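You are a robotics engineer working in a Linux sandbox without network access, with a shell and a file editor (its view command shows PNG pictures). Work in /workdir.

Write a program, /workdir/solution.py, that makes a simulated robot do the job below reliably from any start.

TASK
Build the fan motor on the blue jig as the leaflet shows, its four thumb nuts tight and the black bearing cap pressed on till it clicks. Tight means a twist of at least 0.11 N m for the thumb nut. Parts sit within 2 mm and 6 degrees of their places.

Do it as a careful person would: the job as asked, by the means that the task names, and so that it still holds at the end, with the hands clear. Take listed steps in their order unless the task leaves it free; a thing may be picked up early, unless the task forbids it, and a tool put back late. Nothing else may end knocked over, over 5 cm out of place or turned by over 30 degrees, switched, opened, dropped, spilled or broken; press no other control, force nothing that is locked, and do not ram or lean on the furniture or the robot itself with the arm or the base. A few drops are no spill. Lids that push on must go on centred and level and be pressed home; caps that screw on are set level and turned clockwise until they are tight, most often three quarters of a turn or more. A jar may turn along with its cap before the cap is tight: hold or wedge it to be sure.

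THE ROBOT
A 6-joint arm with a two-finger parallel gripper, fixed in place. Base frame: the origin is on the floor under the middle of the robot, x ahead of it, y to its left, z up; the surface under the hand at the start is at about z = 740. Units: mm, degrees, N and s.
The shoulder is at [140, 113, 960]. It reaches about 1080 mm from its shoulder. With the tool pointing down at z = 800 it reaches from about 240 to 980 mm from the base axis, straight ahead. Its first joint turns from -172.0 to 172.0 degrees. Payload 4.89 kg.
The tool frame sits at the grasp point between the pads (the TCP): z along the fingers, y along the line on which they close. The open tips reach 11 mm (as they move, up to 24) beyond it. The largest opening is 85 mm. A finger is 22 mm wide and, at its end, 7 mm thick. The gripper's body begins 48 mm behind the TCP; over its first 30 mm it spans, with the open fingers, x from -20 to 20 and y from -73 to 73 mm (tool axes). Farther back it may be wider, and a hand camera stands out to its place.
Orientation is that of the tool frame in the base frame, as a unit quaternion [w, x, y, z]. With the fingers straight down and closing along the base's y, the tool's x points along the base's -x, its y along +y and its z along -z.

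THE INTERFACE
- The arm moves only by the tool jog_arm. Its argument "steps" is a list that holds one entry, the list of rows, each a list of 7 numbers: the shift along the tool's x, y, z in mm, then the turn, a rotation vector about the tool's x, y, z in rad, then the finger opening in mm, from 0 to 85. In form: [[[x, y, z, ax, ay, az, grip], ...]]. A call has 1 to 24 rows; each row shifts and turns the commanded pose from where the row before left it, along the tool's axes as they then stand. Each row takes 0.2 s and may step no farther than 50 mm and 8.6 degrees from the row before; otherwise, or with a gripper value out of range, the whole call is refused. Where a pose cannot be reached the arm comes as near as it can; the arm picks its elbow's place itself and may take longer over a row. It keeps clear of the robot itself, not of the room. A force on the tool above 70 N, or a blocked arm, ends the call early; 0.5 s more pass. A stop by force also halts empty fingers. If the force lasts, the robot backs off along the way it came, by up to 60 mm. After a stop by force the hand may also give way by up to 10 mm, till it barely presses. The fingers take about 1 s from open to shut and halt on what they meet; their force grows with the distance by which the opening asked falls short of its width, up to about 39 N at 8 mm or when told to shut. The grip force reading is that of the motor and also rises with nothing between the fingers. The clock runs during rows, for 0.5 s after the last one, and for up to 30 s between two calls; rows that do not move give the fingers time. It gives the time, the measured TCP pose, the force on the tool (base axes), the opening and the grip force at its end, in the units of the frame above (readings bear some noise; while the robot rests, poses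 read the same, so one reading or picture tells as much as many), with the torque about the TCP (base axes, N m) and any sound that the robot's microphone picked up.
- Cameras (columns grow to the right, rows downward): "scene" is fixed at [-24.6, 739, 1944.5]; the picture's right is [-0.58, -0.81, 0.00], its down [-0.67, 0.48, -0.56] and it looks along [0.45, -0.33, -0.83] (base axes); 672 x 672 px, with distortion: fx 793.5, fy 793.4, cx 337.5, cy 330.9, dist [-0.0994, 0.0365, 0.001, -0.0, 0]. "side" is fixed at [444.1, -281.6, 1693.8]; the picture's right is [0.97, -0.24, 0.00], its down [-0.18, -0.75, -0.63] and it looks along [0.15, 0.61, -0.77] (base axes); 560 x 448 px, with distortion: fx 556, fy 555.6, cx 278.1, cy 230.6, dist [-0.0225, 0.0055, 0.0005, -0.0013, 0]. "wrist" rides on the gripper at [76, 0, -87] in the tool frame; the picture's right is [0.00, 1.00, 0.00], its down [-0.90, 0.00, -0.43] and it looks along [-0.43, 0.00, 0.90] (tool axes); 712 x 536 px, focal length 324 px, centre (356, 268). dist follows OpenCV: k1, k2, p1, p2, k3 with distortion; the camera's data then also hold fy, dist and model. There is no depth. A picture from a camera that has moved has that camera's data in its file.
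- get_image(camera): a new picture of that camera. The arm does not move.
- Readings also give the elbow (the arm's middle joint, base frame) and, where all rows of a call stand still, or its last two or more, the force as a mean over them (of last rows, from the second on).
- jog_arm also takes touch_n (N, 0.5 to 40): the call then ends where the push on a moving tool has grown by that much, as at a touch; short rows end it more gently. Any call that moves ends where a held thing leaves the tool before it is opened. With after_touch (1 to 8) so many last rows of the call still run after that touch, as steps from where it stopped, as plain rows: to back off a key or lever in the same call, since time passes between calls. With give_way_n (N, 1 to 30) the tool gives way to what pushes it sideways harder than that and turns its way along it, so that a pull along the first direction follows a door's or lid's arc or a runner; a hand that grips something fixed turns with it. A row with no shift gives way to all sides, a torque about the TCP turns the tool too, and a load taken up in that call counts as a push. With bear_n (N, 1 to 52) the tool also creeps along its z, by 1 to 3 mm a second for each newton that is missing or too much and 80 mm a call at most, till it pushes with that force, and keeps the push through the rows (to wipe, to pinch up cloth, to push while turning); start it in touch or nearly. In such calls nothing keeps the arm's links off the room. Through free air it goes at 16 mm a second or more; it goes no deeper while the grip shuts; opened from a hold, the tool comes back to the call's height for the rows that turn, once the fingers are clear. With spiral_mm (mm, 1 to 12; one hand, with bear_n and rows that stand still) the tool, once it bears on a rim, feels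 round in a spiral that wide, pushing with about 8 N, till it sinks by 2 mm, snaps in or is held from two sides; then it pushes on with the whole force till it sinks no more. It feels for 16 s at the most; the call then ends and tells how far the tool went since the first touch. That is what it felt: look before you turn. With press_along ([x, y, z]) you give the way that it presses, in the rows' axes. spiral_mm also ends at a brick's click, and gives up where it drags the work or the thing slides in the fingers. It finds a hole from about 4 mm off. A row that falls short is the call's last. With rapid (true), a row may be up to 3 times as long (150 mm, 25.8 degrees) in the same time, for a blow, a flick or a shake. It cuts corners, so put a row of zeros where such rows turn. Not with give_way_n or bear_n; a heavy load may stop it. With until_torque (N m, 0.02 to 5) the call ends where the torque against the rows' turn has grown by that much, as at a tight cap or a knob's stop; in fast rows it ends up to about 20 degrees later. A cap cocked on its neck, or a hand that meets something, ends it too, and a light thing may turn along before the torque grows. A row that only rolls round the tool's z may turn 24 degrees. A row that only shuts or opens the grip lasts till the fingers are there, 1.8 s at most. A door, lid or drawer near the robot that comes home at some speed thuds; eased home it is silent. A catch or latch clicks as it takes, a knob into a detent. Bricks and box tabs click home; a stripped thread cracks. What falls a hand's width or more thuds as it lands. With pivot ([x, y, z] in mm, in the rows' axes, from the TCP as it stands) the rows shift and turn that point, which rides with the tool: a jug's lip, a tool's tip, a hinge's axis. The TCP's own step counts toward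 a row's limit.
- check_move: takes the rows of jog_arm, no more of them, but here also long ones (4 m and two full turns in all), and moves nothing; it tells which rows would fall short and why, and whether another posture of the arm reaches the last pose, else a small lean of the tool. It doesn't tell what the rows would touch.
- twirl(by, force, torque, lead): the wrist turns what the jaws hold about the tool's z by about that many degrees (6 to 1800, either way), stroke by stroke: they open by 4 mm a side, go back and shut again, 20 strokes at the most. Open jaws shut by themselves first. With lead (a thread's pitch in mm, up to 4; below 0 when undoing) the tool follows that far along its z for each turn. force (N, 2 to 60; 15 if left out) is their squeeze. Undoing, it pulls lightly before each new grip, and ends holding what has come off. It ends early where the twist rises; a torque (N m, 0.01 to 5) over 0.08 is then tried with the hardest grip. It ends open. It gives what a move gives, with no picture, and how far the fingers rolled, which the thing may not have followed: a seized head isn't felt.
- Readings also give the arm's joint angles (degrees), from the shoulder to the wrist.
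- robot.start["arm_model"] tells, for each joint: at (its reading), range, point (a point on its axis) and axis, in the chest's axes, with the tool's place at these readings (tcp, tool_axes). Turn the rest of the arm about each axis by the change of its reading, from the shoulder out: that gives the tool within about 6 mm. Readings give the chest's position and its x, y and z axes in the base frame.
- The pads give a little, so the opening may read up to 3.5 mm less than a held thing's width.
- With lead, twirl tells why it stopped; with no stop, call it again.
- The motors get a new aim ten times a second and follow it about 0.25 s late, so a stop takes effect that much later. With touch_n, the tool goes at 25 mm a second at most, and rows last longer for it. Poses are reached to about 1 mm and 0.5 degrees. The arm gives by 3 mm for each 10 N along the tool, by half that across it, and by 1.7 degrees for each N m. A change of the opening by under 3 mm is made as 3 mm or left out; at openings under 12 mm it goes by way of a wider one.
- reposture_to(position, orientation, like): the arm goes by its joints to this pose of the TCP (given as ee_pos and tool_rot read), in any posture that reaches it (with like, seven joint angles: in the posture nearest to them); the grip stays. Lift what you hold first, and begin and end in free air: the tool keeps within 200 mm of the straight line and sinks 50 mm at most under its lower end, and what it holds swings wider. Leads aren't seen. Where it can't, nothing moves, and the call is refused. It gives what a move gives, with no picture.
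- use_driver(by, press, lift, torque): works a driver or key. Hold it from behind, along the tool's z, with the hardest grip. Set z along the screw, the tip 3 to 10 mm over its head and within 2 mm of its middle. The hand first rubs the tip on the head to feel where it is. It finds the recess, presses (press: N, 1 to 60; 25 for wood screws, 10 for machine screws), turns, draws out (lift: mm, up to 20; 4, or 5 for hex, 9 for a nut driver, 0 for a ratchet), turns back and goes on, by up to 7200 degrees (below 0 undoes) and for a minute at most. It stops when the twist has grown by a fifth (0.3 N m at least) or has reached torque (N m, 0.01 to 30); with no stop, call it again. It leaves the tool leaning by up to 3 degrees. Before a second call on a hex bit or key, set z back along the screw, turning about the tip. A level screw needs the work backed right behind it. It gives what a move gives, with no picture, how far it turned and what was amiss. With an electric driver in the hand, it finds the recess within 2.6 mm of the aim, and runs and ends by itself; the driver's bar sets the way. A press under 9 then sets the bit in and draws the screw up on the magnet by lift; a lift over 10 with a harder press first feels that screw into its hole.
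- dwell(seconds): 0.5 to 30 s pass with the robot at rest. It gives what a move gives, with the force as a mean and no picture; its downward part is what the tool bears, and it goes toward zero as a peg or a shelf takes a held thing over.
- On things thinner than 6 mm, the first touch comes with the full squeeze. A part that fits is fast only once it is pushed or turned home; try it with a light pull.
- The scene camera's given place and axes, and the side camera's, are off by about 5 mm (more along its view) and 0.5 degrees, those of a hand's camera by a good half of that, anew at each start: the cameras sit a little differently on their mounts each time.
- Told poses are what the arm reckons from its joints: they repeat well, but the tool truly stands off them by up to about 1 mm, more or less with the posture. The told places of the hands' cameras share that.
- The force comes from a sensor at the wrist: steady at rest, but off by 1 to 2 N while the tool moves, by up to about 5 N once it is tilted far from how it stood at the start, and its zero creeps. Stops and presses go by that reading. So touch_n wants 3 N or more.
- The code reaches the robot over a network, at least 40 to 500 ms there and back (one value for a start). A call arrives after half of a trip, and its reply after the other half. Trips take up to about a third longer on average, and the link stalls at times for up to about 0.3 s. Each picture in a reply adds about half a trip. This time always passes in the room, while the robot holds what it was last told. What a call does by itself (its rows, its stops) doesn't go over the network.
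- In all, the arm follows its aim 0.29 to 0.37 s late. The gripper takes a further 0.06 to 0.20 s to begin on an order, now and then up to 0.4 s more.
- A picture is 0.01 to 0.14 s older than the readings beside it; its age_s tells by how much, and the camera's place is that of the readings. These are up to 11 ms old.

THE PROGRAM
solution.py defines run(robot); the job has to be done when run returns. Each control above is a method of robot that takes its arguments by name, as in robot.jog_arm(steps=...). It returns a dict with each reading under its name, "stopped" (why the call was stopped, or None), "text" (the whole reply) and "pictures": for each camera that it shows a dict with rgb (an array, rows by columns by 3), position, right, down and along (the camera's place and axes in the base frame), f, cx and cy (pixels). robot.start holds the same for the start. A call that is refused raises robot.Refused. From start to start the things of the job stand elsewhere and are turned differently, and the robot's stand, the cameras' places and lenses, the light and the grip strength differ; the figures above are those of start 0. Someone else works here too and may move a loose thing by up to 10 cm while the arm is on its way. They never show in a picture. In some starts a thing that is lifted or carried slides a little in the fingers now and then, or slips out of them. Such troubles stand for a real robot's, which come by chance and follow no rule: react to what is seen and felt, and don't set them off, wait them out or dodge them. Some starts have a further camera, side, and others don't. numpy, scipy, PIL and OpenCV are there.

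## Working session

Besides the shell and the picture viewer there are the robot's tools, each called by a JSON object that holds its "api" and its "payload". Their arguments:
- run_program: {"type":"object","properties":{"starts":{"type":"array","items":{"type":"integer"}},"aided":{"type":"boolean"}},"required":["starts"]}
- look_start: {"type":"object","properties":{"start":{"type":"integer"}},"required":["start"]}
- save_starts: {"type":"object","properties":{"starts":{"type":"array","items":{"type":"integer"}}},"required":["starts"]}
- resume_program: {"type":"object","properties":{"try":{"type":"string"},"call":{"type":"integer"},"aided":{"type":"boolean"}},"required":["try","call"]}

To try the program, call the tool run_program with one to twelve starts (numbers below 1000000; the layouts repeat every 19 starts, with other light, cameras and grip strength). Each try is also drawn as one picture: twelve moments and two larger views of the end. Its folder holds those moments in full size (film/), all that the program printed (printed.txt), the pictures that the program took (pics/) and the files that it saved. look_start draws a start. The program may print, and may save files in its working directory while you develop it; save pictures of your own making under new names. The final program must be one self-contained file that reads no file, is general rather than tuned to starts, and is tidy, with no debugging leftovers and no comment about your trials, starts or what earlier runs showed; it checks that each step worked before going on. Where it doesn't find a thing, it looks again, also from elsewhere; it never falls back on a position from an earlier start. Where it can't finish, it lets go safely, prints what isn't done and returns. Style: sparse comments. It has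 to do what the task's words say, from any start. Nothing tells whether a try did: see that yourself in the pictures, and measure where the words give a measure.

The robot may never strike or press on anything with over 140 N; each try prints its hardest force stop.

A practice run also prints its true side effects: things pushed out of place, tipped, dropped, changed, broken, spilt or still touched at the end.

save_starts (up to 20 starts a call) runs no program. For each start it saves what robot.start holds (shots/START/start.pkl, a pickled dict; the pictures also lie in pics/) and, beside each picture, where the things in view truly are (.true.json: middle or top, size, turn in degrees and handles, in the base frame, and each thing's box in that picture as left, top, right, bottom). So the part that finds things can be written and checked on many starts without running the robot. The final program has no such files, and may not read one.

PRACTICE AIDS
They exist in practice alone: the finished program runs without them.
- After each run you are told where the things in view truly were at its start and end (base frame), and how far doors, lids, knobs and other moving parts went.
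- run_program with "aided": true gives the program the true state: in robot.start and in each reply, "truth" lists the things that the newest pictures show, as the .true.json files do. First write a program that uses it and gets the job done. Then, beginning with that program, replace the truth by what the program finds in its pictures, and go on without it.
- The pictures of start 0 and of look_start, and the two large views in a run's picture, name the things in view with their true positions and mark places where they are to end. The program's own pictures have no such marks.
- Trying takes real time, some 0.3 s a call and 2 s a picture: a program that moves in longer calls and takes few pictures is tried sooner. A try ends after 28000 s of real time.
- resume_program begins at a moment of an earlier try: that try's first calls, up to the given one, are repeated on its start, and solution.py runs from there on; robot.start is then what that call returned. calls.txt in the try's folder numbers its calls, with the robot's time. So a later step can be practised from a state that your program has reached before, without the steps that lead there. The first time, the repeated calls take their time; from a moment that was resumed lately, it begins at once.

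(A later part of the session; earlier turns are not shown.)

```bash
cd /workdir && sed -n 1,330p dev/job.py
```

```text
# ---------------------------------------------------------------- the job

class Job:
    def __init__(self, robot):
        self.robot = robot
        self.hand = Hand(robot)
        self.travel = self.hand.position[2]
        self.jig = self.motor = self.shaft = None
        self.done = 0
        self.sights = []
        self.trays = []
        self.loose = []
        self.fixtures = []
        self.memories = {}
        self.held, self.gripped = None, 0.0
        self.offset, self.held_axes = np.zeros(3), np.eye(3)

    # ---- getting about

    @property
    def table(self):
        return self.jig[2] - JIG_HEIGHT

    @property
    def motor_top(self):
        fitted = [step.part for step in STEPS[:self.done]]
        return SHAFT_TOP if any(part is ROTOR for part in fitted) else STUD_TOP if fitted else 7.0

    def go(self, target, axes, level=None):
        """Up to a level, across, and down."""
        hand = self.hand
        level = max(level or self.travel, target[2])
        for _ in range(5):
            path = [target]
            if np.linalg.norm(target[:2] - hand.aim[:2]) > 3:
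                path[:0] = [drawn_in(at(hand.aim, level), hand.aim_axes)] * int(hand.position[2] < level - 3)
                path[-1:-1] = [drawn_in(at(target, level), axes)] * int(target[2] < level - 3)
            stop = hand.move(*path, axes=axes, stride=28 if self.held else 45)
            if not stop and np.linalg.norm(hand.position - target) < 5:
                return
            log('  go stop', stop[:70], hand.position - target)
            if self.held:
                self.check_hold()
            if 'force' in stop:
                level += 25
        raise Trouble('the arm could not get to where it had to go')

    def look_at(self, place, z, slant, yaw=0.0):
        """A picture from above, with the camera standing off the place by slant, or by more if it lies far out."""
        def stand():
            return at(place[:2] + turn(yaw)[:2, 0] * (MOUNT[0] - slant), z)

        if np.linalg.norm(drawn_in(stand(), attitude(yaw)) - stand()) > 40:
            yaw = np.degrees(np.arctan2(place[1], place[0] - FIRST_JOINT[0]))
        self.go(drawn_in(stand(), attitude(yaw)), attitude(yaw))
        return self.check_hold() if self.held else self.hand.look()

    # ---- the jig

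    def find_jig(self):
        level = NOMINAL_TABLE + JIG_HEIGHT
        for place in self.likely_jig_places(level):
            view = self.look_at(place, level + 190, 45)
            for guess in blue_plates(*view.plan(at(place, level), 250, 1.5), 1.5)[:1]:
                if self.calibrate_on(guess):
                    return
        raise Trouble('the jig was not found')

    def likely_jig_places(self, level):
        for fresh in (False, True, True):
            for camera in ('scene', 'side'):
                if camera in self.robot.start['pictures']:
                    source = self.robot.get_image(camera=camera) if fresh else self.robot.start
                    plan = fixed_plan(source['pictures'][camera], level)
                    self.sights += [box.mean(0) for box in green_trays(*plan) if in_work_area(box.mean(0))]
                    yield from [pose[:2] for pose in blue_plates(*plan) if in_work_area(pose)][:1]
        yield from (np.array([650.0, y]) for y in (0, 250, 500, -250))

    def calibrate_on(self, guess):
        hand = self.hand
        views, guesses, shifts = [], [], []
        for yaw, height, eye in ((0, 190, (-45, 0)), (-100, 80, (20, 45)), (0, 70, (-40, 55)), (0, 70, (-40, -55)),
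                                 (100, 80, (20, -45))):
            place = guess[:2] + turn(guess[3])[:2, :2] @ eye + turn(yaw)[:2, 0] * MOUNT[0]
            hand.jog(hand.rows_to(at(place, guess[2] + height), axes=attitude(yaw)) + [[0] * 6] * 3)
            views.append(hand.look())
            guess = (blue_plates(*views[-1].plan(guess, 150, 1.0), 1.0) + [guess])[0]
            guesses.append(guess)
            shifts.append(views[-1].tool + hand.shift - hand.position)
        mount, jig, share = calibrate(views, guesses)
        log('jig', jig, 'mount', mount[:3], np.degrees(mount[3:]), 'share', share, 'shift', np.mean(shifts, 0))
        if share < 0.6 or abs(jig[2] - guess[2]) > 20:
            return False
        hand.mount, hand.shift = mount, np.mean(shifts, 0)
        self.jig = jig - [*hand.shift, 0]
        self.motor = self.jig.copy()
        self.travel = self.jig[2] + 145
        return True

    def survey(self, step):
        """Looks straight down on the motor and measures where it stands."""
        for attempt in range(6):
            z = max(self.travel, self.jig[2] + self.motor_top + 16 + self.offset[2] * bool(self.held))
            view = self.look_at(self.motor, z + 25 * (attempt // 3), 4 + 30 * (attempt // 3), self.motor[3])
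            plates = blue_plates(*view.plan(self.jig, 200, 1.0), 1.0)[:1]
            fits = [fit_jig(view, self.jig, (3, 2))] + [fit_jig(view, plate, (8, 5, 3, 2)) for plate in plates]
            jig, match = max(fits, key=lambda found: found[1])
            log('  jig', jig - self.jig, match, [round(m, 2) for _, m in fits])
            if match < 0.4:
                jig = fits[-1][0]
            shift, self.jig = jig - self.jig, jig
            pose, score = jig, match
            if step.base:
                base, level = step.base
                pose, score = spot(view, base, at_level(self.motor + shift, level), 3)
            log('  motor', pose - self.jig, score)
            self.motor = at_level(pose, jig[2] - pose[2]) if score > 0.35 else jig
            if match > 0.4 and score > 0.35 and np.linalg.norm(shift[:2]) < 10:
                self.shaft = shaft_tip(view, self.motor) if step.entry == SHAFT_TOP else None
                return view
        raise Trouble('the motor was not seen on the jig')

    # ---- finding a part

    def floor_at(self, place):
        if (np.abs((place[:2] - self.jig[:2]) @ turn(self.jig[3])[:2, :2]) < JIG_HALF).all():
            return self.jig[2]
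        on_tray = any(cv2.pointPolygonTest(np.float32(box), tuple(map(float, place[:2])), False) > 0
                      for box in self.trays)
        return self.table + TRAY_FLOOR * on_tray

    def take_stock(self, view):
        """Notes the trays and the loose parts that a view shows."""
        centre = at(view.eye - 60 * view.tool_axes[:, 0], self.table + TRAY_FLOOR)
        for box in green_trays(*view.plan(centre + 6 * UP, 200, 2.0), 2.0):
            if cv2.contourArea(np.float32(box)) > 46000:
                self.trays = [old for old in self.trays if np.linalg.norm(old.mean(0) - box.mean(0)) > 150] + [box]
        kept = [(part, pose) for part, pose in self.loose
                if np.abs(pose[:2] - centre[:2]).max() > 170 or not view.shows(placed(part.outline, pose)[:, :3]).all()]
        seen = [(part, pose) for part, pose in loose_parts(view, centre, 190)
                if np.linalg.norm(pose[:2] - self.motor[:2]) > 45]
        self.loose = seen + [(part, pose) for part, pose in kept
                             if all(np.linalg.norm(pose[:2] - other[:2]) > 12 for _, other in seen)]
        log('  stock', [(part.name.split()[-1][:4], *pose[:2].round().astype(int).tolist()) for part, pose in seen])

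    def search_places(self):
        around = [self.jig[:2] + [x, y] for y in (0, -200, 200, -400, 400) for x in (-20, -170)]
        places = []
        for place in [box.mean(0) for box in self.trays] + self.sights + around:
            if in_work_area(place) and all(np.linalg.norm(place - other) > 70 for other in places):
                places.append(place)
        return places

    def remember(self, name, view):
        self.memories[name] = self.hand.aim, self.hand.aim_axes, ground_plan(view, self.table + 12)[0]

    def find_trays(self):
        for place in self.search_places():
            known = len(self.trays)
            if known < 2:
                view = self.look_at(place, self.travel + 35, 55)
                self.take_stock(view)
                if len(self.trays) > known:
                    self.remember(f'tray {known}', view)
        self.remember('trays between', self.look_at(self.jig[:2] - [110, 0], self.travel + 35, 55))

    def locate(self, part):
        """Finds an upright loose part of this kind and measures it from straight above."""
        for place in [None] + self.search_places():
            if place is not None:
                self.take_stock(self.look_at(place, self.travel + 35, 55))
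            for _ in range(3):
                known = [pose for kind, pose in self.loose if kind is part]
                if not known:
                    break
                guess = min(known, key=lambda pose: np.linalg.norm(pose[:2] - self.motor[:2]))
                view = self.look_at(guess, self.travel + (20 if part is ROTOR else 0), 15)
                self.take_stock(view)
                self.forget(guess, 8)
                pose, score = spot(view, part, np.array([*guess[:2], self.floor_at(guess), guess[3]]), 5)
                log(part.name, 'above', pose, score, self.truth_of(part, pose))
                if score > 0.42 and has_colour(view, part, pose):
                    self.remember('part', view)
                    self.forget(pose, 10)
                    return pose
        return None

    def forget(self, place, radius):
        self.loose = [(part, pose) for part, pose in self.loose if np.linalg.norm(pose[:2] - place[:2]) > radius]

    def obstacles(self):
        """Points along the tops of the things on the table."""
        rims = [line(at(box[i], self.table + 12), at(box[i - 1], self.table + 12), 80)[:, :3]
                for box in self.trays for i in range(4)]
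        jig = [placed(curve, self.jig)[:, :3] for curve in (JIG_OUTLINE, rectangle(35, 35, 7, 0))]
        fitted = [(step.part, self.seat_of(step)) for step in STEPS[:self.done]]
        return np.vstack([*jig, *rims, *self.fixtures, *(bulk(*item) for item in self.loose + fitted)])

    def inside(self, place):
        """How far a place lies inside the known ground, which the trays and the jig span."""
        corners = np.vstack([*self.trays, placed(JIG_OUTLINE, self.jig)[:, :2]]).astype(np.float32)
        return cv2.pointPolygonTest(cv2.convexHull(corners), tuple(map(float, place[:2])), True)

    # ---- holding a part

    def pick(self, part, pose):
        """Grips an upright part. Tells whether it is held."""
        hand = self.hand
        axes, opening = best_grasp(part, pose, self.obstacles())
        hand.grip = opening
        target = grip_place(part, pose, axes)
        self.go(target + UP * (12 if part is ROTOR else part.height + 6 - part.hold + 14 * abs(axes[2, 0])), axes)
        stop = hand.move(target, axes=axes, touch_n=6)
        seen, score = spot(hand.look(), part, pose, 3)
        log('  down', angles_of(axes), opening, seen - pose, score, stop[:40])
        if stop or score < 0.25:
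            return False
        hand.set_grip(FELT_GRIP if part is FELT else 0)
        view = hand.look()
        between = view.tool + view.tool_axes[:, 2] * (tip_reach(part.width) - 6)
        yaw = angles_of(view.tool_axes)[0]
        seen, score = spot(view, part, np.array([*between[:2], pose[2], yaw]), 2)
        log('  gripped', hand.opening, hand.reading['grasp_force'], view.tool_axes.T @ (seen[:3] - view.tool), score)
        if score < 0.25 or part is not FELT and abs(hand.opening - part.width) > 2.5:
            hand.set_grip(opening)
            return False
        self.take(part, view, seen[:3], turn(seen[3]))
        if part is ROTOR:
            self.fixtures.append(placed(circle(17, 18), pose)[:, :3])
        return True

    def take(self, part, view, origin, axes):
        """Notes how the part sits in the hand."""
        self.held, self.gripped = part, self.hand.opening
        self.offset, self.held_axes = view.tool_axes.T @ (origin - view.tool), view.tool_axes.T @ axes

    def load(self, axes):
        """The held part's edge points from the tool, with the tool turned to axes."""
        return (hull_of(self.held) @ self.held_axes.T + self.offset) @ axes.T

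    def grips(self):
        return self.held is FELT or abs(self.hand.opening - self.gripped) < 3

    def check_hold(self):
        """Looks whether the part is still held, and how far it has slid in the fingers."""
        part, view = self.held, self.hand.look()
        if not self.grips():
            raise Lost()
        axes = view.tool_axes @ self.held_axes
        if axes[2, 2] > 0.99 and view.tool_axes[2, 2] < -0.7:
            yaw = np.degrees(np.arctan2(axes[1, 0], axes[0, 0]))
            pose = np.array([*(view.tool + view.tool_axes @ self.offset), yaw])
            rise, score = sound(view, part, pose, -min(part.height, 50), 8)
            log('  in hand', rise, score, self.hand.opening, self.truth_of(part))
            if part is FELT and not (score > 0.2 and has_colour(view, part, at_level(pose, rise))):
                raise Lost()
            if abs(rise) > 1.3 and score > 0.25:
                self.offset = self.offset + rise * view.tool_axes[2]
        if part is ROTOR and self.offset[2] > 95:
            self.take(part, view, *hanging_rotor(view, Lie(view.tool + view.tool_axes @ self.offset, axes)))
            log('  hanging', self.offset, self.held_axes[:, 2])
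        return view

    def holding(self, foot, yaw):
        """The tool's place and axes with the held part upright on foot."""
        axes = turn(yaw) @ self.held_axes.T
        return foot - axes @ self.offset, axes

    def carry(self, target, axes):
        """Takes the held part across to above the tool's target, no higher than the things on the way ask for."""
        hand, obstacles = self.hand, self.obstacles()
        level = target[2]
        for place, angles in zip(np.linspace(hand.aim, target, 16),
                                 np.linspace(angles_of(hand.aim_axes), angles_of(axes), 16)):
            load = self.load(attitude(*angles))
            middle, radius = cv2.minEnclosingCircle(load[:, :2].astype(np.float32))
            below = obstacles[np.linalg.norm(obstacles[:, :2] - place[:2] - middle, axis=1) < radius + 10]
            level = max(level, below[:, 2].max(initial=self.table + 23) + headroom(self.held) - load[:, 2].min())
            while clearance(at(place, level), attitude(*angles), self.gripped, obstacles) < 10:
                level += 4
        log('  carry at', level + load[:, 2].min() - self.table)
        self.go(at(target, level), axes, level)
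        self.check_hold()

    def free_place(self, attitudes):
        """The nearest place with room for the held part and the hand, where the hand can take it again."""
        obstacles, here = self.obstacles(), self.hand.aim
        places = []
        for axes in attitudes:
            load = self.load(axes)
            middle, radius = cv2.minEnclosingCircle(load[:, :2].astype(np.float32))
            lowest = min(load[:, 2].min(), tip_reach(self.gripped) * axes[2, 2] - 11 * abs(axes[2, 0]))
            # After a steep turn the hand may have to come again, leaning the other way.
            steep = axes[2, 0] > 0.4
            again = attitude(angles_of(axes)[0], 30 * steep)
            for shift in square_grid(360, 12):
                site = at(self.jig + [*shift, 0], 0)
                site[2] = self.floor_at(site)
                tool = site - [*middle, lowest]
                ends = [site - 200 * axes[:, 2], site + 130 * again[:, 0]] * int(steep)
                if self.inside(site) < radius or site[2] == self.jig[2] or any(self.inside(end) < 0 for end in ends):
                    continue
                if reaches(at(site, self.travel), attitude(0)) and reaches(at(tool, self.travel), axes):
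                    room = min(np.linalg.norm(obstacles[:, :2] - site[:2], axis=1).min() - radius,
                               clearance(tool, axes, self.gripped + 10, obstacles),
                               clearance(site + 7 * UP - 22 * again[:, 2], again, self.gripped + 14, obstacles), 14)
                    merit = room + 3 * (site[2] > self.table) - np.linalg.norm(tool[:2] - here[:2]) / 50
                    places.append((merit, site, tool, axes))
        if not places:
            raise Trouble(f'there is no room to set the {self.held.name} down')
        log('  free place', max(places, key=lambda place: place[0])[:2])
        return max(places, key=lambda place: place[0])[1:]

    def set_aside(self, attitudes):
        """Sets the held part down on a free place, with the tool in one of these attitudes. Gives the place."""
        hand = self.hand
        place, tool, axes = self.free_place(attitudes)
        self.carry(tool, axes)
        hand.move(tool + 12 * UP, axes=axes, stride=20)
        stop = hand.move(tool - 4 * UP, axes=axes, touch_n=5)
        log('  set down', place, angles_of(axes), hand.position - tool, stop[:40], self.truth_of(self.held))
        self.let_go()
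        return place

    def let_go(self):
        hand = self.hand
        if self.held:
            hand.set_grip(max(self.gripped, self.held.width) + 6)
```

```bash
cd /workdir && sed -n 330,630p dev/job.py; cat dev/main.py
```

```text
            hand.set_grip(max(self.gripped, self.held.width) + 6)
        self.held = None
        hand.rise(max(self.travel - hand.aim[2], 0), stride=30)
        hand.grip = 85

    def bring(self):
        """Brings the part to the jig's side. Tells whether it is held there, upright and by enough of its flank."""
        hand, part = self.hand, self.held
        if part is ROTOR or abs(hand.aim_axes[2, 0]) < 0.03:
            first, away = self.offset[2], at(hand.aim - self.motor[:3], 0)
            self.carry(hand.aim - away * max(0, 1 - 125 / np.linalg.norm(away)), hand.aim_axes)
            if part not in (REAR, FRONT) or self.offset[2] - first < 3:
                return True
        self.loose.append((part, np.append(self.set_aside([hand.aim_axes]), hand.yaw)))
        return False

    # ---- a part that has fallen

    def lie_of(self, part, views, place):
        """How the part lies near a place, or None if the views don't show it there."""
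        others = [(*pose[:2], pose[2] + min(kind.height / 2, 28), 0.7 * span(kind)) for kind, pose in self.loose]
        others += [(*self.seat_of(step)[:3] + part.height / 2 * UP, 10)
                   for step in STEPS[:self.done] if step.part is part]
        floors = [self.floor_at(place[:2] + shift[:2]) for shift in square_grid(20, 20)]
        perch = 70 if self.done and np.linalg.norm(place[:2] - self.motor[:2]) < 50 else np.ptp(floors) + 8
        lie, score = likeliest_lie(views, part, at(place, min(floors)), perch, np.reshape(others, (-1, 4)))
        log('  lies', len(views), score, middle_of(part, lie), lie.axes[:, 2], self.truth_of(part, lie.origin))
        return lie if score > {STATOR: 0.26, REAR: 0.36, FRONT: 0.36, FELT: 0.62}.get(part, 0.42) else None

    def inspect(self, part, place):
        """Looks at a place from three sides. Gives how the part lies there, or None."""
        tall = part.height > 50 or np.linalg.norm(place[:2] - self.motor[:2]) < 150
        views = [self.look_at(place, self.travel - 30 * (not tall), slant, yaw)
                 for slant, yaw in ((15, 0), (90, 60), (90, -60))]
        lie = self.lie_of(part, views, place)
        if lie:
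            self.take_stock(views[0])
            self.forget(middle_of(part, lie), 10)
        return lie

    def find_fallen(self, part, near):
        """Goes back to where earlier pictures were taken, and inspects what has changed since."""
        memories = sorted(self.memories.items(),
                          key=lambda item: np.linalg.norm(item[1][0][:2] - near[:2]) + 200 * ('tray' in item[0]))
        for name, (aim, axes, before) in memories:
            self.go(aim, axes)
            view = self.hand.look()
            log('  changes', name)
            for place in changed_places(before, *ground_plan(view, self.table + 12), model_of(part).size):
                lie = self.inside(place) > -150 and self.lie_of(part, [view], place)
                lie = lie and self.inspect(part, middle_of(part, lie))
                if lie:
                    return lie
        return None

    def grip_fallen(self, part, lie, failed):
        """Grips a part in any pose, and otherwise than in the failed grasps. Gives the grasp."""
        hand, obstacles = self.hand, self.obstacles()
        obstacles = obstacles[np.linalg.norm(obstacles[:, :2] - middle_of(part, lie)[:2], axis=1) > 3]
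        grasps = [grasp for grasp in righting_grasps(part, lie, obstacles)
                  if grasp.axes[2, 0] > -0.3 or self.inside(grasp.place + 110 * grasp.axes[:, 0]) > -60]
        if not grasps:
            raise Trouble(f'the {part.name} has fallen out of reach')
        grasp = max(grasps, key=lambda new: new.merit - sum(
            3 + 3 * (new.opening >= old.opening) for old in failed if np.linalg.norm(new.axes - old.axes) < 0.5))
        log('  grasp', grasp.merit, grasp.place, angles_of(grasp.axes), grasp.opening, grasp.lean, grasp.turns_left)
        hand.grip = grasp.opening
        start = grasp.place - (span(part) + 15) * grasp.axes[:, 2]
        self.go(start, grasp.axes)
        stop = hand.move(grasp.place, axes=grasp.axes, touch_n=6)
        short = np.linalg.norm(hand.position - grasp.place)
        if short < 5:
            hand.set_grip(grasp.width - 3 if part is FELT else 0)
        log('  gripped', short, stop[:30], hand.opening)
        if short < 5 and hand.opening > 0.6 * grasp.width:
            self.take(part, hand.look(), *lie)
        else:
            hand.set_grip(grasp.opening)
            hand.move(start, axes=grasp.axes)
            self.let_go()
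            failed.append(grasp)
        return grasp

    def stand_rotor(self, step, lean):
        """Stands the rotor in the stator as it is held, which may be from the side."""
        seat = self.seat_of(step)[:3]
        choices = [attitude(yaw, lean) for yaw in (90, -90, 0)]
        axes = next((axes for axes in choices if reaches(seat + 100 * UP - axes @ self.offset, axes)), choices[-1])
        goal = seat - axes @ self.offset
        self.carry(goal, axes)
        self.hand.move(goal + (step.entry + 5) * UP, axes=axes, stride=20)
        short = self.push_down(goal[2], 8)
        log('  stand rotor', short, self.hand.force, self.truth_of(ROTOR))
        self.let_go()

    def stand_up(self, step, lie, hemmed_in=False):
        """Stands a part upright on a free place, a quarter turn at a time. Tells whether it got to its seat instead."""
        hand, part, failed = self.hand, step.part, []
        for attempt in range(12):
            if lie is None:
                return False
            place = middle_of(part, lie)
            if (lie.axes[2, 2] > 0.995 and abs(lie.origin[2] - self.floor_at(place)) < 3
                    and np.linalg.norm(place[:2] - self.motor[:2]) > 45 and (attempt or not hemmed_in)):
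                self.loose.append((part, np.append(lie.origin, np.degrees(np.arctan2(*lie.axes[1::-1, 0])))))
                return False
            try:
                grasp = self.grip_fallen(part, lie, failed)
                if self.held and part in (NUT, CAP) and hand.rise(6, touch_n=4):
                    self.let_go()
                    raise Trouble(f'the {part.name} is stuck without being fast')
                if self.held is ROTOR and not grasp.turns_left:
                    self.stand_rotor(step, grasp.lean)
                    if self.is_seated(step):
                        return True
                    place = self.motor
                elif self.held:
                    yaws = (90, -90, hand.yaw) if grasp.lean > -20 else (90, -90)
                    place = self.set_aside([attitude(yaw, grasp.lean) for yaw in yaws])
            except Lost:
                log('  LOST again', hand.position, self.truth_of(part))
                place = hand.position
                self.let_go()
            lie = self.inspect(part, place) or self.find_fallen(part, place)
        return False

    # ---- fitting a part

    def place_of(self, step):
        return self.motor[:2] + turn(self.motor[3])[:2, :2] @ step.place

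    def seat_of(self, step):
        return np.array([*self.place_of(step), self.jig[2] + step.seat, self.motor[3]])

    def over(self, xy, level, yaw):
        return self.holding(at(xy, self.jig[2] + level), yaw)

    def push_down(self, z, force):
        """Straight down to z, until the push has grown by force. Gives how far above z it ended."""
        hand = self.hand
        for _ in range(3):
            stop = hand.rise(z - 1 - 0.3 * force - hand.aim[2], touch_n=force)
            if not self.grips():
                raise Lost()
            if 'left the tool' not in stop:
                break
        return hand.position[2] - z

    def lower(self, step, level, yaw, first):
        """Lowers the part from above first to a level at its place. Tells whether it got there."""
        hand, part = self.hand, step.part
        above, axes = self.over(first, self.motor_top + headroom(part), yaw)
        self.go(above, axes, above[2])
        jig, match = fit_jig(self.check_hold(), self.jig, (3, 2))
        log('  jig stands', jig - self.jig, match)
        if match < 0.28:
            return False
        start, goal = self.over(first, step.entry + 7, yaw)[0], self.over(self.place_of(step), level, yaw)[0]
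        hand.move(start, axes=axes, stride=28)
        hand.trim(start)
        log('  start', hand.position - start)
        slack = {CAP: 3.0, ROTOR: 7.0}.get(part, 2.0)
        short = self.push_down(goal[2], 5)
        log('  lowered', hand.position - goal, hand.force)
        # Feeling about on the shaft's tip would tip the motor, and the felt would slide in the fingers.
        if part is not FELT and slack < short < STUD_TOP + 4 - level:
            short = self.push_down(goal[2], 10)
            log('  pushed', hand.position - goal, hand.force)
            if short > slack:
                hand.jog([[0] * 6] * 3, bear_n=6, spiral_mm=2)
                log('  spiral', hand.position - goal, hand.force, (hand.reading['stopped'] or '')[:30])
        # One picture can't tell the seated rotor from the stator, nor how deep the squeezed felt sits.
        if part not in (ROTOR, FELT):
            self.check_hold()
        return hand.position[2] - self.over(first, level, yaw)[0][2] < slack + 0.5

    def put(self, step):
        """Sets the held part in its place and fastens it. Tells whether that worked."""
        hand, part = self.hand, step.part
        for attempt in range(8):
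            if attempt:
                hand.rise(max(self.over(self.motor, self.motor_top + 12, 0)[0][2] - hand.aim[2], 0), stride=28)
                self.survey(step)
            first = self.shaft if step.entry == SHAFT_TOP else self.place_of(step)
            first = first + turn(130 * attempt)[:2, 0] * 0.8 * (attempt > 1)
            hand.heard = ''
            if part is NUT:
                square = self.motor[3] + 45 * np.sign(np.prod(step.place))
                if self.lower(step, NUT_START, square + STROKE / 2, first):
                    return self.tighten(step, square)
            elif self.lower(step, step.seat, self.motor[3], first):
                return self.press_cap() if part is CAP else True
        raise Trouble(f'the {part.name} would not go into its place')

    def tighten(self, step, square):
        """Runs the nut down in strokes that keep the finger links clear of the shaft, then tightens it by feel."""
        hand = self.hand
        station = at(self.place_of(step), self.jig[2] + 65 + tip_reach(NUT.width))
        hand.jog(rolling(STROKE, 0))
        for _ in range(20):
            hand.set_grip(25)
            hand.move(station, axes=attitude(hand.yaw))
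            for _ in range(14):
                back = rolling(hand.yaw - square - STROKE / 2, 25)
                stop = hand.jog(back + rolling(STROKE, 0) + (rolling(-STROKE, 25) + rolling(STROKE, 0)) * 2,
                                until_torque=0.1)
                log('   strokes', hand.position - station, hand.yaw - square, hand.opening, stop[:50])
                if stop or not self.grips():
                    break
            if 'torque' in stop and self.twist_tight(square):
                return True
            if not stop:
                return False
        return False

    def twist_tight(self, square):
        hand = self.hand
        for _ in range(30):
            if hand.yaw < square - STROKE / 2 + 5 or not self.grips():
                hand.set_grip(25)
                hand.jog(rolling(hand.yaw - square - STROKE / 2, 25) + [[0] * 7])
            twist = hand.reading['wrist_torque'][2]
            hand.jog(rolling(np.clip((TIGHT + 0.03 - twist) * 100, 4, 12), 0))
            log('   twist', hand.yaw - square, hand.reading['wrist_torque'][2], hand.opening, hand.heard)
            if hand.reading['wrist_torque'][2] >= TIGHT:
                return True
        return False

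    def press_cap(self):
        hand = self.hand
        for force in (18, 30, 40):
            hand.rise(-14, stride=2, touch_n=force)
            log('   pressed', hand.position[2] - self.over(self.motor, 57, 0)[0][2], hand.force, hand.heard)
            if re.search('snap|click', hand.heard):
                return True
        return False

    def is_seated(self, step):
        """Looks at the part's place from three sides, between which a part that stands too high shows."""
        part, goal = step.part, self.seat_of(step)
        views = [self.look_at(goal, self.travel, 80, self.motor[3] + yaw) for yaw in (-60, 0, 60)]
        curves = [SHAFT_END if part is ROTOR else edges_of(part, goal, view) for view in views]
        shifts = np.vstack([square_grid(2.5, 0.5) + z * UP for z in np.arange(-2, 8.1, 0.5)])
        scores = np.mean([view.match(placed(curve, goal), shifts) for view, curve in zip(views, curves)], 0)
        best = (scores - 0.05 * (shifts[:, 2] > 3)).argmax()
        colours = sum(has_colour(view, part, goal + [*shifts[best], 0]) for view in views)
        log('  seated', shifts[best], scores[best], colours, self.truth_of(part, goal))
        # The rims of the felts' seats look much like the felts.
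        least = 0.32 if part is not FELT else 0.7 if step.seat < 10 else 0.46
        return shifts[best, 2] <= 3 and scores[best] > least and colours >= 2

    def deliver(self, step):
        """Takes the held part to its seat, and goes after it if it falls. Tells whether it is fitted."""
        try:
            if not self.bring():
                return False
            fastened = self.put(step)
        except Lost:
            log('  LOST', self.hand.position, self.hand.heard, self.truth_of(step.part))
            fastened = step.part not in (NUT, CAP)
        place = self.hand.position
        self.let_go()
        if fastened and np.linalg.norm(place[:2] - self.motor[:2]) < 45 and self.is_seated(step):
            return True
        return self.stand_up(step, self.find_fallen(step.part, place))

    def install(self, step):
        part = step.part
        for _ in range(10):
            self.remember('motor', self.survey(step))
            pose = self.locate(part)
            if pose is None:
                lie = self.find_fallen(part, self.motor)
                if lie is None:
                    raise Trouble(f'no {part.name} was found')
                fitted = self.stand_up(step, lie)
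            elif self.pick(part, pose):
                fitted = self.deliver(step)
            else:
                self.let_go()
                self.take_stock(self.look_at(pose, self.travel + 35, 55))
                stays = any(np.linalg.norm(other[:2] - pose[:2]) < 10 for _, other in self.loose)
                fitted = stays and self.stand_up(step, self.inspect(part, pose), hemmed_in=True)
            if fitted:
                return
        raise Trouble(f'the {part.name} could not be fitted')

    def withdraw(self):
        """Sets down what is still held, and takes the hand clear of the work."""
        hand = self.hand
        try:
            if self.held:
                self.set_aside([hand.aim_axes])
        except (Trouble, Lost):
            if self.grips():
                hand.rise(self.table - hand.aim[2], touch_n=5)
        self.let_go()
        if self.jig is not None:
            hand.move(drawn_in(at(hand.aim, self.travel + 100), hand.aim_axes), axes=hand.aim_axes)


def run(robot):
    job = Job(robot)
    try:
        job.find_jig()
        job.find_trays()
        for step in STEPS:
            job.install(step)
            job.done += 1
        print('The motor is built, with its four nuts tight and its cap clicked home.')
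    except Exception as trouble:
        print(f'Stopped: {trouble}. Not fitted:', ', '.join(step.part.name for step in STEPS[job.done:]))
    try:
        job.withdraw()
    except robot.Refused as refusal:
        print(f'The hand could not be taken clear: {refusal}')
```

```bash
cd /workdir && cat dev/core.py
```

```text
"""Builds the fan motor on the blue jig, following the leaflet's twelve steps."""
import re
from collections import namedtuple
from dataclasses import dataclass
from functools import lru_cache
from itertools import product

import cv2
import numpy as np
from scipy.optimize import least_squares
from scipy.spatial.transform import Rotation

# The hand camera's nominal place and axes in the tool frame.
MOUNT = np.array([76.25, 0.0, -86.5])
MOUNT_AXES = np.array([[0, 1, 0], [-0.90274, 0, -0.43019], [-0.43019, 0, 0.90274]])
UP = np.array([0.0, 0.0, 1.0])
WRIST_LEVER = 242.0
GIVE = np.array([0.15, 0.15, 0.3])
FIRST_JOINT = np.array([60.0, 0.0, 960.0])
NOMINAL_TABLE = 740.0

JIG_HALF = (54.8, 74.7)
JIG_HEIGHT = 17.7
TRAY_FLOOR = 4.0
SQUARE = 29.1
CORNER = 7.0
STUD = 23.0
STUD_TOP = 65.0
SHAFT_TOP = 111.0
NUT_START = 61.2
FELT_GRIP = 19.0
STROKE = 95.0
TIGHT = 0.19


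class Trouble(Exception):
    """The job can't go on."""


class Lost(Exception):
    """The part has left the fingers."""


# ---------------------------------------------------------------- geometry

def turn(degrees):
    c, s = np.cos(np.radians(degrees)), np.sin(np.radians(degrees))
    return np.array([[c, -s, 0], [s, c, 0], [0, 0, 1]])


def attitude(yaw, lean=0.0, roll=0.0):
    """The tool's axes with the fingers down, their tips swung away from the camera's side by lean."""
    return Rotation.from_euler('ZXY', [yaw, roll, -lean], degrees=True).as_matrix() * [-1, 1, -1]


def angles_of(axes):
    yaw, roll, pitch = Rotation.from_matrix(axes * [-1, 1, -1]).as_euler('ZXY', degrees=True)
    return np.array([yaw, -pitch, roll])


def wrap(angle, period):
    return (angle + period / 2) % period - period / 2


def at(xy, z):
    return np.array([xy[0], xy[1], z], float)


def at_level(pose, rise):
    return pose + [0, 0, rise, 0]


def in_work_area(place):
    return place[0] > 300 and np.linalg.norm(place[:2] - FIRST_JOINT[:2]) < 1100


def reaches(target, axes):
    """Whether the arm gets to a pose with its elbow still a little bent."""
    wrist = target - WRIST_LEVER * axes[:, 2] - FIRST_JOINT
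    radius = np.linalg.norm(wrist[:2])
    pitch = np.arctan2(axes[:2, 2] @ wrist[:2] / radius, -axes[2, 2])
    return np.hypot(np.sqrt(radius ** 2 - 134 ** 2) - 100 * np.cos(pitch), wrist[2] - 100 * np.sin(pitch)) < 812


def drawn_in(target, axes):
    """The target, brought nearer to the first joint as far as the arm needs it."""
    inward = at(FIRST_JOINT - target, 0) / np.linalg.norm((FIRST_JOINT - target)[:2])
    return next((target + way * inward for way in range(0, 400, 2) if reaches(target + way * inward, axes)), target)


def tip_reach(opening):
    return float(np.interp(opening, [0, 15, 25, 40, 60, 72, 85], [24, 24.4, 24, 22.6, 18.9, 15.7, 11]))


# A curve is an array of rows (point, tangent).

def circle(radius, z, centre=(0, 0), count=48):
    a = np.arange(count) * 2 * np.pi / count
    return np.column_stack([centre[0] + radius * np.cos(a), centre[1] + radius * np.sin(a), np.full(count, z),
                            -np.sin(a), np.cos(a), np.zeros(count)])


def line(a, b, count):
    along = np.subtract(b, a) / np.linalg.norm(np.subtract(b, a))
    return np.hstack([np.linspace(a, b, count), np.tile(along, (count, 1))])


def rectangle(a, b, z, corner, count=20):
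    return np.vstack([line((a, corner - b, z), (a, b - corner, z), count),
                      line((a - corner, b, z), (corner - a, b, z), count),
                      line((-a, b - corner, z), (-a, corner - b, z), count),
                      line((corner - a, -b, z), (a - corner, -b, z), count)])


def holes(pitch_radius, radius, z, number, first):
    return np.vstack([circle(radius, z, turn(first + 360 * i / number)[:2, 0] * pitch_radius, 10)
                      for i in range(number)])


def moved(curve, axes, origin):
    return np.hstack([curve[:, :3] @ axes.T + origin, curve[:, 3:] @ axes.T])


def placed(curve, pose):
    return moved(curve, turn(pose[3]), pose[:3])


# ---------------------------------------------------------------- pictures

def grain_of(image):
    """Each pixel's edge direction as a doubled angle, with a length near 1 on a clear edge."""
    dx, dy = (cv2.Sobel(image, cv2.CV_32F, *order, scale=0.125) for order in ((1, 0), (0, 1)))
    grain = np.dstack([(dx * dx - dy * dy).sum(2), 2 * (dx * dy).sum(2)])
    return grain / ((dx * dx + dy * dy).sum(2, keepdims=True) + 60)


class View:
    """A picture of the hand camera, with the tool's pose and the camera's corrected pose."""

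    def __init__(self, picture, opening, mount, shift):
        self.image = cv2.GaussianBlur(picture['rgb'].astype(np.float32), (0, 0), 0.6)
        self.grain = grain_of(self.image)
        self.focal = picture['f']
        self.centre = np.array([picture['cx'], picture['cy']]) - 0.5
        self.opening = opening
        u, _, vt = np.linalg.svd(np.array([picture['right'], picture['down'], picture['along']], float))
        self.tool_axes = (u @ vt).T @ MOUNT_AXES
        self.tool = np.array(picture['position'], float) - self.tool_axes @ MOUNT - shift
        self.remount(mount)

    def remount(self, mount):
        self.eye = self.tool + self.tool_axes @ (MOUNT + mount[:3])
        self.axes = MOUNT_AXES @ Rotation.from_rotvec(mount[3:]).as_matrix().T @ self.tool_axes.T

    def project(self, points):
        q = (points - self.eye) @ self.axes.T
        return q[..., :2] / np.maximum(q[..., 2:], 1.0) * self.focal + self.centre

    def sample(self, pixels, image=None):
        pixels = pixels.astype(np.float32)
        return cv2.remap(self.image if image is None else image, pixels[..., 0], pixels[..., 1], cv2.INTER_CUBIC)

    def in_frame(self, points):
        pixels = self.project(points)
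        return ((pixels > 4) & (pixels < np.array(self.image.shape[1::-1]) - 5)).all(-1)

    def shows(self, points):
        """Which points lie in the picture and aren't behind the fingers."""
        inside = self.in_frame(points)
        eye = (self.eye - self.tool) @ self.tool_axes
        ray = (points - self.tool) @ self.tool_axes - eye
        gap, tip = self.opening / 2, tip_reach(self.opening)
        for x, depth in ((11, tip - 2), (0, tip + 1), (-11, tip - 8)):
            share = (x - eye[0]) / np.minimum(ray[..., 0], -1e-6)
            y, z = np.abs(eye[1] + share * ray[..., 1]), eye[2] + share * ray[..., 2]
            finger = (y > gap - 0.5) & (y < gap + 13) & (z < depth)
            links = ((y > gap - 0.5) & (z < tip - 36)) | (z < -42)
            inside &= ~((finger | links) & (share < 1))
        return inside

    def plan(self, centre, half, step):
        """The level plane through centre as seen from above: colours, and the places they belong to."""
        grid = np.arange(-half, half + step / 2, step)
        places = np.stack(np.broadcast_arrays(centre[0] + grid[:, None], centre[1] + grid, centre[2]), -1)
        return np.clip(self.sample(self.project(places)), 0, 255), places

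    def edges(self, curve, reach, masked=True):
        """The strongest edge across each point of a curve: pixels, normals, weights."""
        pixels = self.project(curve[:, :3])
        along = self.project(curve[:, :3] + 0.1 * curve[:, 3:]) - pixels
        along /= np.linalg.norm(along, axis=1, keepdims=True) + 1e-9
        normal = np.column_stack([-along[:, 1], along[:, 0]])
        offsets = np.arange(-reach - 1, reach + 1.01, 0.25)
        across = pixels[:, None] + offsets[:, None] * normal[:, None]
        profile = sum(self.sample(across + k * along[:, None]) for k in (-1, 0, 1)) / 3
        slope = np.linalg.norm(profile[:, 4:] - profile[:, :-4], axis=2)
        best = np.clip(slope.argmax(1), 2, slope.shape[1] - 3)
        a, b, c = (slope[np.arange(len(curve)), best + k] for k in (-2, 0, 2))
        offset = offsets[best + 2] + np.clip(0.25 * (a - c) / np.minimum(a - 2 * b + c, -1e-6), -0.5, 0.5)
        weight = ((b > a) & (b > c) & (b > 3)) * np.minimum(b / 12, 1)
        if masked:
            weight = weight * self.shows(curve[:, :3])
        return pixels + offset[:, None] * normal, normal, weight

    def match(self, curve, shifts):
        """For each shift of a curve, how well the picture's edges run along it: 0 by chance, 1 at best."""
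        points = curve[:, :3] + np.reshape(shifts, (-1, 1, 3))
        pixels = self.project(points)
        along = (self.project(points + 0.1 * curve[:, 3:]) - pixels) @ [1, 1j]
        across = -(along / (np.abs(along) + 1e-9)) ** 2
        grain = self.sample(pixels, self.grain)
        seen = self.shows(points)
        agreement = (grain[..., 0] * across.real + grain[..., 1] * across.imag) * seen
        return agreement.sum(1) / np.maximum(seen.sum(1), len(curve) / 2)

    def misfit(self, curve, edges):
        pixels, normal, _ = edges
        return ((self.project(curve[:, :3]) - pixels) * normal).sum(1)


def fit(views, curve_of, guess, reaches=(5, 3, 2, 1.5)):
    """Fits curve_of(parameters) to the views' edges. Gives the parameters and the share of the curve found."""
    values = np.array(guess, float)
    for reach in reaches:
        found = [view.edges(curve_of(values), reach) for view in views]
        start = values.copy()

        def residuals(trial):
            curve = curve_of(trial)
            return np.concatenate([e[2] * v.misfit(curve, e) for v, e in zip(views, found)] + [0.05 * (trial - start)])

        values = least_squares(residuals, values, loss='cauchy', f_scale=max(0.4, reach / 4), max_nfev=20).x
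    curve = curve_of(values)
    good = sum(((np.abs(v.misfit(curve, e)) < 0.9) & (e[2] > 0)).sum() for v, e in zip(views, found))
    seen = sum(v.shows(curve[:, :3]).sum() for v in views)
    return values, good / max(seen, len(curve) * len(views) / 3)


def fit_pose(views, curve, pose, free, reaches=(5, 3, 2, 1.5)):
    """Fits the entries free of a level pose (x, y, z, yaw)."""
    def pose_of(values):
        full = np.array(pose, float)
        full[free] = values
        return full

    values, share = fit(views, lambda v: placed(curve, pose_of(v)), np.array(pose, float)[free], reaches)
    return pose_of(values), share


def patches(mask, places, step):
    """For each patch of a plan's mask: its area, and the corners of the rectangle round it."""
    mask = cv2.morphologyEx(mask.astype(np.uint8), cv2.MORPH_OPEN, np.ones((3, 3), np.uint8))
    return [(cv2.contourArea(c) * step ** 2, cv2.boxPoints(cv2.minAreaRect(c))[:, ::-1] * step + places[0, 0, :2])
            for c in cv2.findContours(mask, cv2.RETR_EXTERNAL, cv2.CHAIN_APPROX_NONE)[0]]


def blue_plates(colours, places, step):
    """The poses of the blue patches in a plan that have the size of the jig's top, the likeliest first."""
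    blueness = (colours[..., 2] - colours[..., :2].max(-1)) / (colours.sum(-1) + 30)
    plates = []
    for doubt, limit in enumerate((0.08, 0.05, 0.02, 0.0)):
        for area, box in patches(blueness > limit, places, step):
            short, long = sorted((box[1] - box[0], box[2] - box[1]), key=np.linalg.norm)
            error = abs(np.linalg.norm(short) - 2 * JIG_HALF[0]) + abs(np.linalg.norm(long) - 2 * JIG_HALF[1])
            yaw = wrap(np.degrees(np.arctan2(short[1], short[0])), 180)
            if error < 45 and area > 10000:
                plates.append((error + 3 * doubt, np.array([*box.mean(0), places[0, 0, 2], yaw])))
    return [pose for _, pose in sorted(plates, key=lambda plate: plate[0])]


def green_trays(colours, places, step):
    greenness = (colours[..., 1] - colours[..., [0, 2]].max(-1)) / (colours.sum(-1) + 30)
    return [box for area, box in patches(greenness > 0.025, places, step) if 8000 < area < 80000]


def fixed_plan(picture, z):
    """What a fixed camera shows of the level plane at z in front of the robot, as from above."""
    grid = np.arange(-900, 900, 3.0)
    places = np.stack(np.broadcast_arrays(grid[grid > -450, None] + 600, grid + 150, z), -1)
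    axes = np.array([picture['right'], picture['down'], picture['along']], float)
    q = (places - picture['position']) @ axes.T
    q = q[..., :2] / np.maximum(q[..., 2:], 1.0)
    r2 = np.minimum((q ** 2).sum(-1, keepdims=True), 1.0)
    k1, k2 = picture.get('dist', (0, 0))[:2]
    pixels = (q * (1 + k1 * r2 + k2 * r2 ** 2) * picture['f'] + [picture['cx'], picture['cy']]).astype(np.float32)
    return cv2.remap(picture['rgb'].astype(np.float32), pixels[..., 0], pixels[..., 1], cv2.INTER_LINEAR), places, 3.0


JIG_OUTLINE = rectangle(*JIG_HALF, -0.8, 5, 30)


def fit_jig(view, guess, reaches):
    """The jig's pose near a guess, and how well its long or its short edges match, whichever do worse."""
    pose = fit_pose([view], JIG_OUTLINE, guess, [0, 1, 3], reaches)[0]
    sides = np.split(placed(JIG_OUTLINE, pose), 4)
    return pose, min(view.match(np.vstack(sides[i::2]), np.zeros(3))[0] for i in (0, 1))


def pad_edges(opening):
    """The sides, the back ends and the front ends of the finger pads' light flanks, in the tool frame."""
    gap, back = opening / 2, tip_reach(opening) - 37.4
    sides = np.vstack([line((11, side * (gap + y), back + 2), (11, side * (gap + y), back + 22), 14)
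                       for side in (-1, 1) for y in (1.3, 6.6)])
    ends = [np.vstack([line((11, side * (gap + 2.6), z), (11, side * (gap + 5.3), z), 6) for side in (-1, 1)])
            for z in (back, back + 33.9)]
    return sides, *ends


def calibrate(views, guesses):
    """Finds how the camera sits on its mount, and the jig's pose, from views of the jig and of the open fingers."""
    found = [view.edges(placed(JIG_OUTLINE, fit_pose([view], JIG_OUTLINE, guess, [0, 1, 2, 3], (8, 5, 3))[0]), 3)
             for view, guess in zip(views, guesses)]
    values = np.concatenate([np.zeros(6), np.mean(guesses, 0)])
    sides, backs, fronts = pad_edges(views[0].opening)
    pads, ends = ([moved(np.vstack([backs, more]), v.tool_axes, v.tool) for v in views] for more in (sides, fronts))
    found_pads = []

    def residuals(trial):
        curve = placed(JIG_OUTLINE, trial[6:])
        out = [trial[:6] * [0.02, 0.02, 0.02 if found_pads else 5, 10, 10, 10]]
        for view in views:
            view.remount(trial[:6])
        out += [e[2] * v.misfit(curve, e) for v, e in zip(views, found)]
        out += [0.5 * e[2] * v.misfit(c, e) for v, c, e in zip(views, pads, found_pads)]
        return np.concatenate(out)

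    def solve(start):
        result = least_squares(residuals, start, loss='cauchy', f_scale=0.5, x_scale='jac').x
        residuals(result)
        return result

    def lowered(depth):
        return values + depth * (np.eye(10)[2] - np.eye(10)[8])

    def pad_score(depth):
        residuals(lowered(depth))
        edges = [v.edges(c, 3, False) for v, c in zip(views, ends)]
        return sum((e[2] * np.exp(-v.misfit(c, e) ** 2 / 3)).sum() for v, c, e in zip(views, ends, edges))

    values = solve(values)
    # The camera's height on the hand shows only in the fingers.
    values = lowered(max(np.arange(-18, 18.1, 0.25), key=pad_score))
    residuals(values)
    for reach in (3, 2):
        found = [view.edges(placed(JIG_OUTLINE, values[6:]), reach) for view in views]
        found_pads = [view.edges(curve, reach, False) for view, curve in zip(views, pads)]
        values = solve(values)
    share = fit_pose(views, JIG_OUTLINE, values[6:], [0, 1], (1.5,))[1]
    return values[:6], values[6:], share


# ---------------------------------------------------------------- the arm

class Hand:
    """Moves the arm. The joints go in steps of about 1 mm at the tool, so the commanded pose is kept track of."""

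    def __init__(self, robot):
        self.robot = robot
        self.reading = robot.start
        self.grip = 85.0
        self.mount = np.zeros(6)
        self.shift = np.zeros(3)
        self.heard = ''
        self.resync()

    @property
    def position(self):
        return np.array(self.reading['ee_pos'], float)

    @property
    def axes(self):
        w, x, y, z = self.reading['tool_rot']
        return Rotation.from_quat([x, y, z, w]).as_matrix()

    @property
    def yaw(self):
        return angles_of(self.aim_axes)[0]

    @property
    def opening(self):
        return self.reading['gripper_width']

    @property
    def force(self):
        return np.array(self.reading['force'], float)

    def resync(self):
        self.aim, self.aim_axes = self.position - GIVE * self.force, self.axes

    def jog(self, rows, **options):
        """Runs rows of shift, turn and, if given, opening. Gives the reason of a stop, or ''."""
        for first in range(0, len(rows), 24):
            batch = np.array([[*row, self.grip][:7] for row in rows[first:first + 24]], float)
            self.reading = self.robot.jog_arm(steps=[batch.tolist()], **options)
            self.grip = batch[-1, 6]
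            self.heard += ' '.join(re.findall('heard: (.*)', self.reading['text']))
            stop = self.reading['stopped'] or ''
            start = self.aim
            for row in batch:
                self.aim = self.aim + self.aim_axes @ row[:3]
                self.aim_axes = self.aim_axes @ Rotation.from_rotvec(row[3:6]).as_matrix()
            if stop:
                way = self.aim - start
                self.aim = start + way * ((self.position - start) @ way) / max(way @ way, 1.0)
            error = self.position - self.aim
            twist = Rotation.from_matrix(self.aim_axes.T @ self.axes).as_rotvec()
            drifted = np.linalg.norm(error) > (12 if self.force[2] > 3 else 5) or np.linalg.norm(twist) > 0.03
            if drifted or 'the measured one' in stop or 'out of reach' in self.reading['text'] or 'bear_n' in options:
                self.resync()
            elif not options and np.linalg.norm(self.force[:2]) < 2.5 and self.force[2] < 2:
                trust = min(0.4, np.abs(batch[:, :3]).sum() / 400)
                self.aim = self.aim + trust * error
                self.aim_axes = self.aim_axes @ Rotation.from_rotvec(0.5 * trust * twist).as_matrix()
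            if stop:
                return stop
        return ''

    def rows_to(self, *targets, axes, stride=45.0):
        """Rows through the targets in straight lines; the turn to the new axes is made on the widest leg."""
        now = self.aim_axes
        angles = angles_of(now)
        legs = np.diff([self.aim, *targets], axis=0)
        widest = np.argmax(np.linalg.norm(legs[:, :2], axis=1))
        rows = []
        for i, leg in enumerate(legs):
            swing = (angles_of(axes) - angles) * (i == widest)
            count = int(max(1, np.ceil(np.linalg.norm(leg) / stride), np.ceil(np.linalg.norm(swing) / 8)))
            for _ in range(count):
                angles += swing / count
                twist = Rotation.from_matrix(now.T @ attitude(*angles)).as_rotvec()
                twist *= min(1, 0.148 / (np.linalg.norm(twist) + 1e-9))
                rows.append([*(now.T @ leg / count), *twist])
                now = now @ Rotation.from_rotvec(twist).as_matrix()
        return rows

    def move(self, *targets, axes, stride=45.0, **options):
        return self.jog(self.rows_to(*targets, axes=axes, stride=stride), **options)

    def rise(self, height, stride=45.0, **options):
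        """Straight up, or down if height is negative, without turning."""
        count = int(max(1, np.ceil(abs(height) / stride)))
        return self.jog([[*(self.aim_axes[2] * height / count), 0, 0, 0]] * count, **options)

    def trim(self, target):
        """Takes out what the first joint's steps leave sideways, by a slight swing at the wrist."""
        arm = turn(self.reading['joint angles'][0])
        miss = (target - self.position) @ arm[:, 1]
        if 0.4 < abs(miss) < 1.5:
            self.jog([[*(self.aim_axes.T @ arm[:, 1] * miss), *(self.aim_axes.T @ arm[:, 0] * miss / WRIST_LEVER)]])

        return self.jog([[0, 0, 0, 0, 0, 0, np.clip(opening, 0, 85)]])

    def look(self):
        picture = self.robot.get_image(camera='wrist')['pictures']['wrist']
        return View(picture, self.opening, self.mount, self.shift)


def rolling(degrees, opening):
    """Rows that turn the tool clockwise as seen from above."""
    count = int(max(1, np.ceil(abs(degrees) / 23.9)))
    return [[0, 0, 0, 0, 0, np.radians(degrees / count), opening]] * count
```

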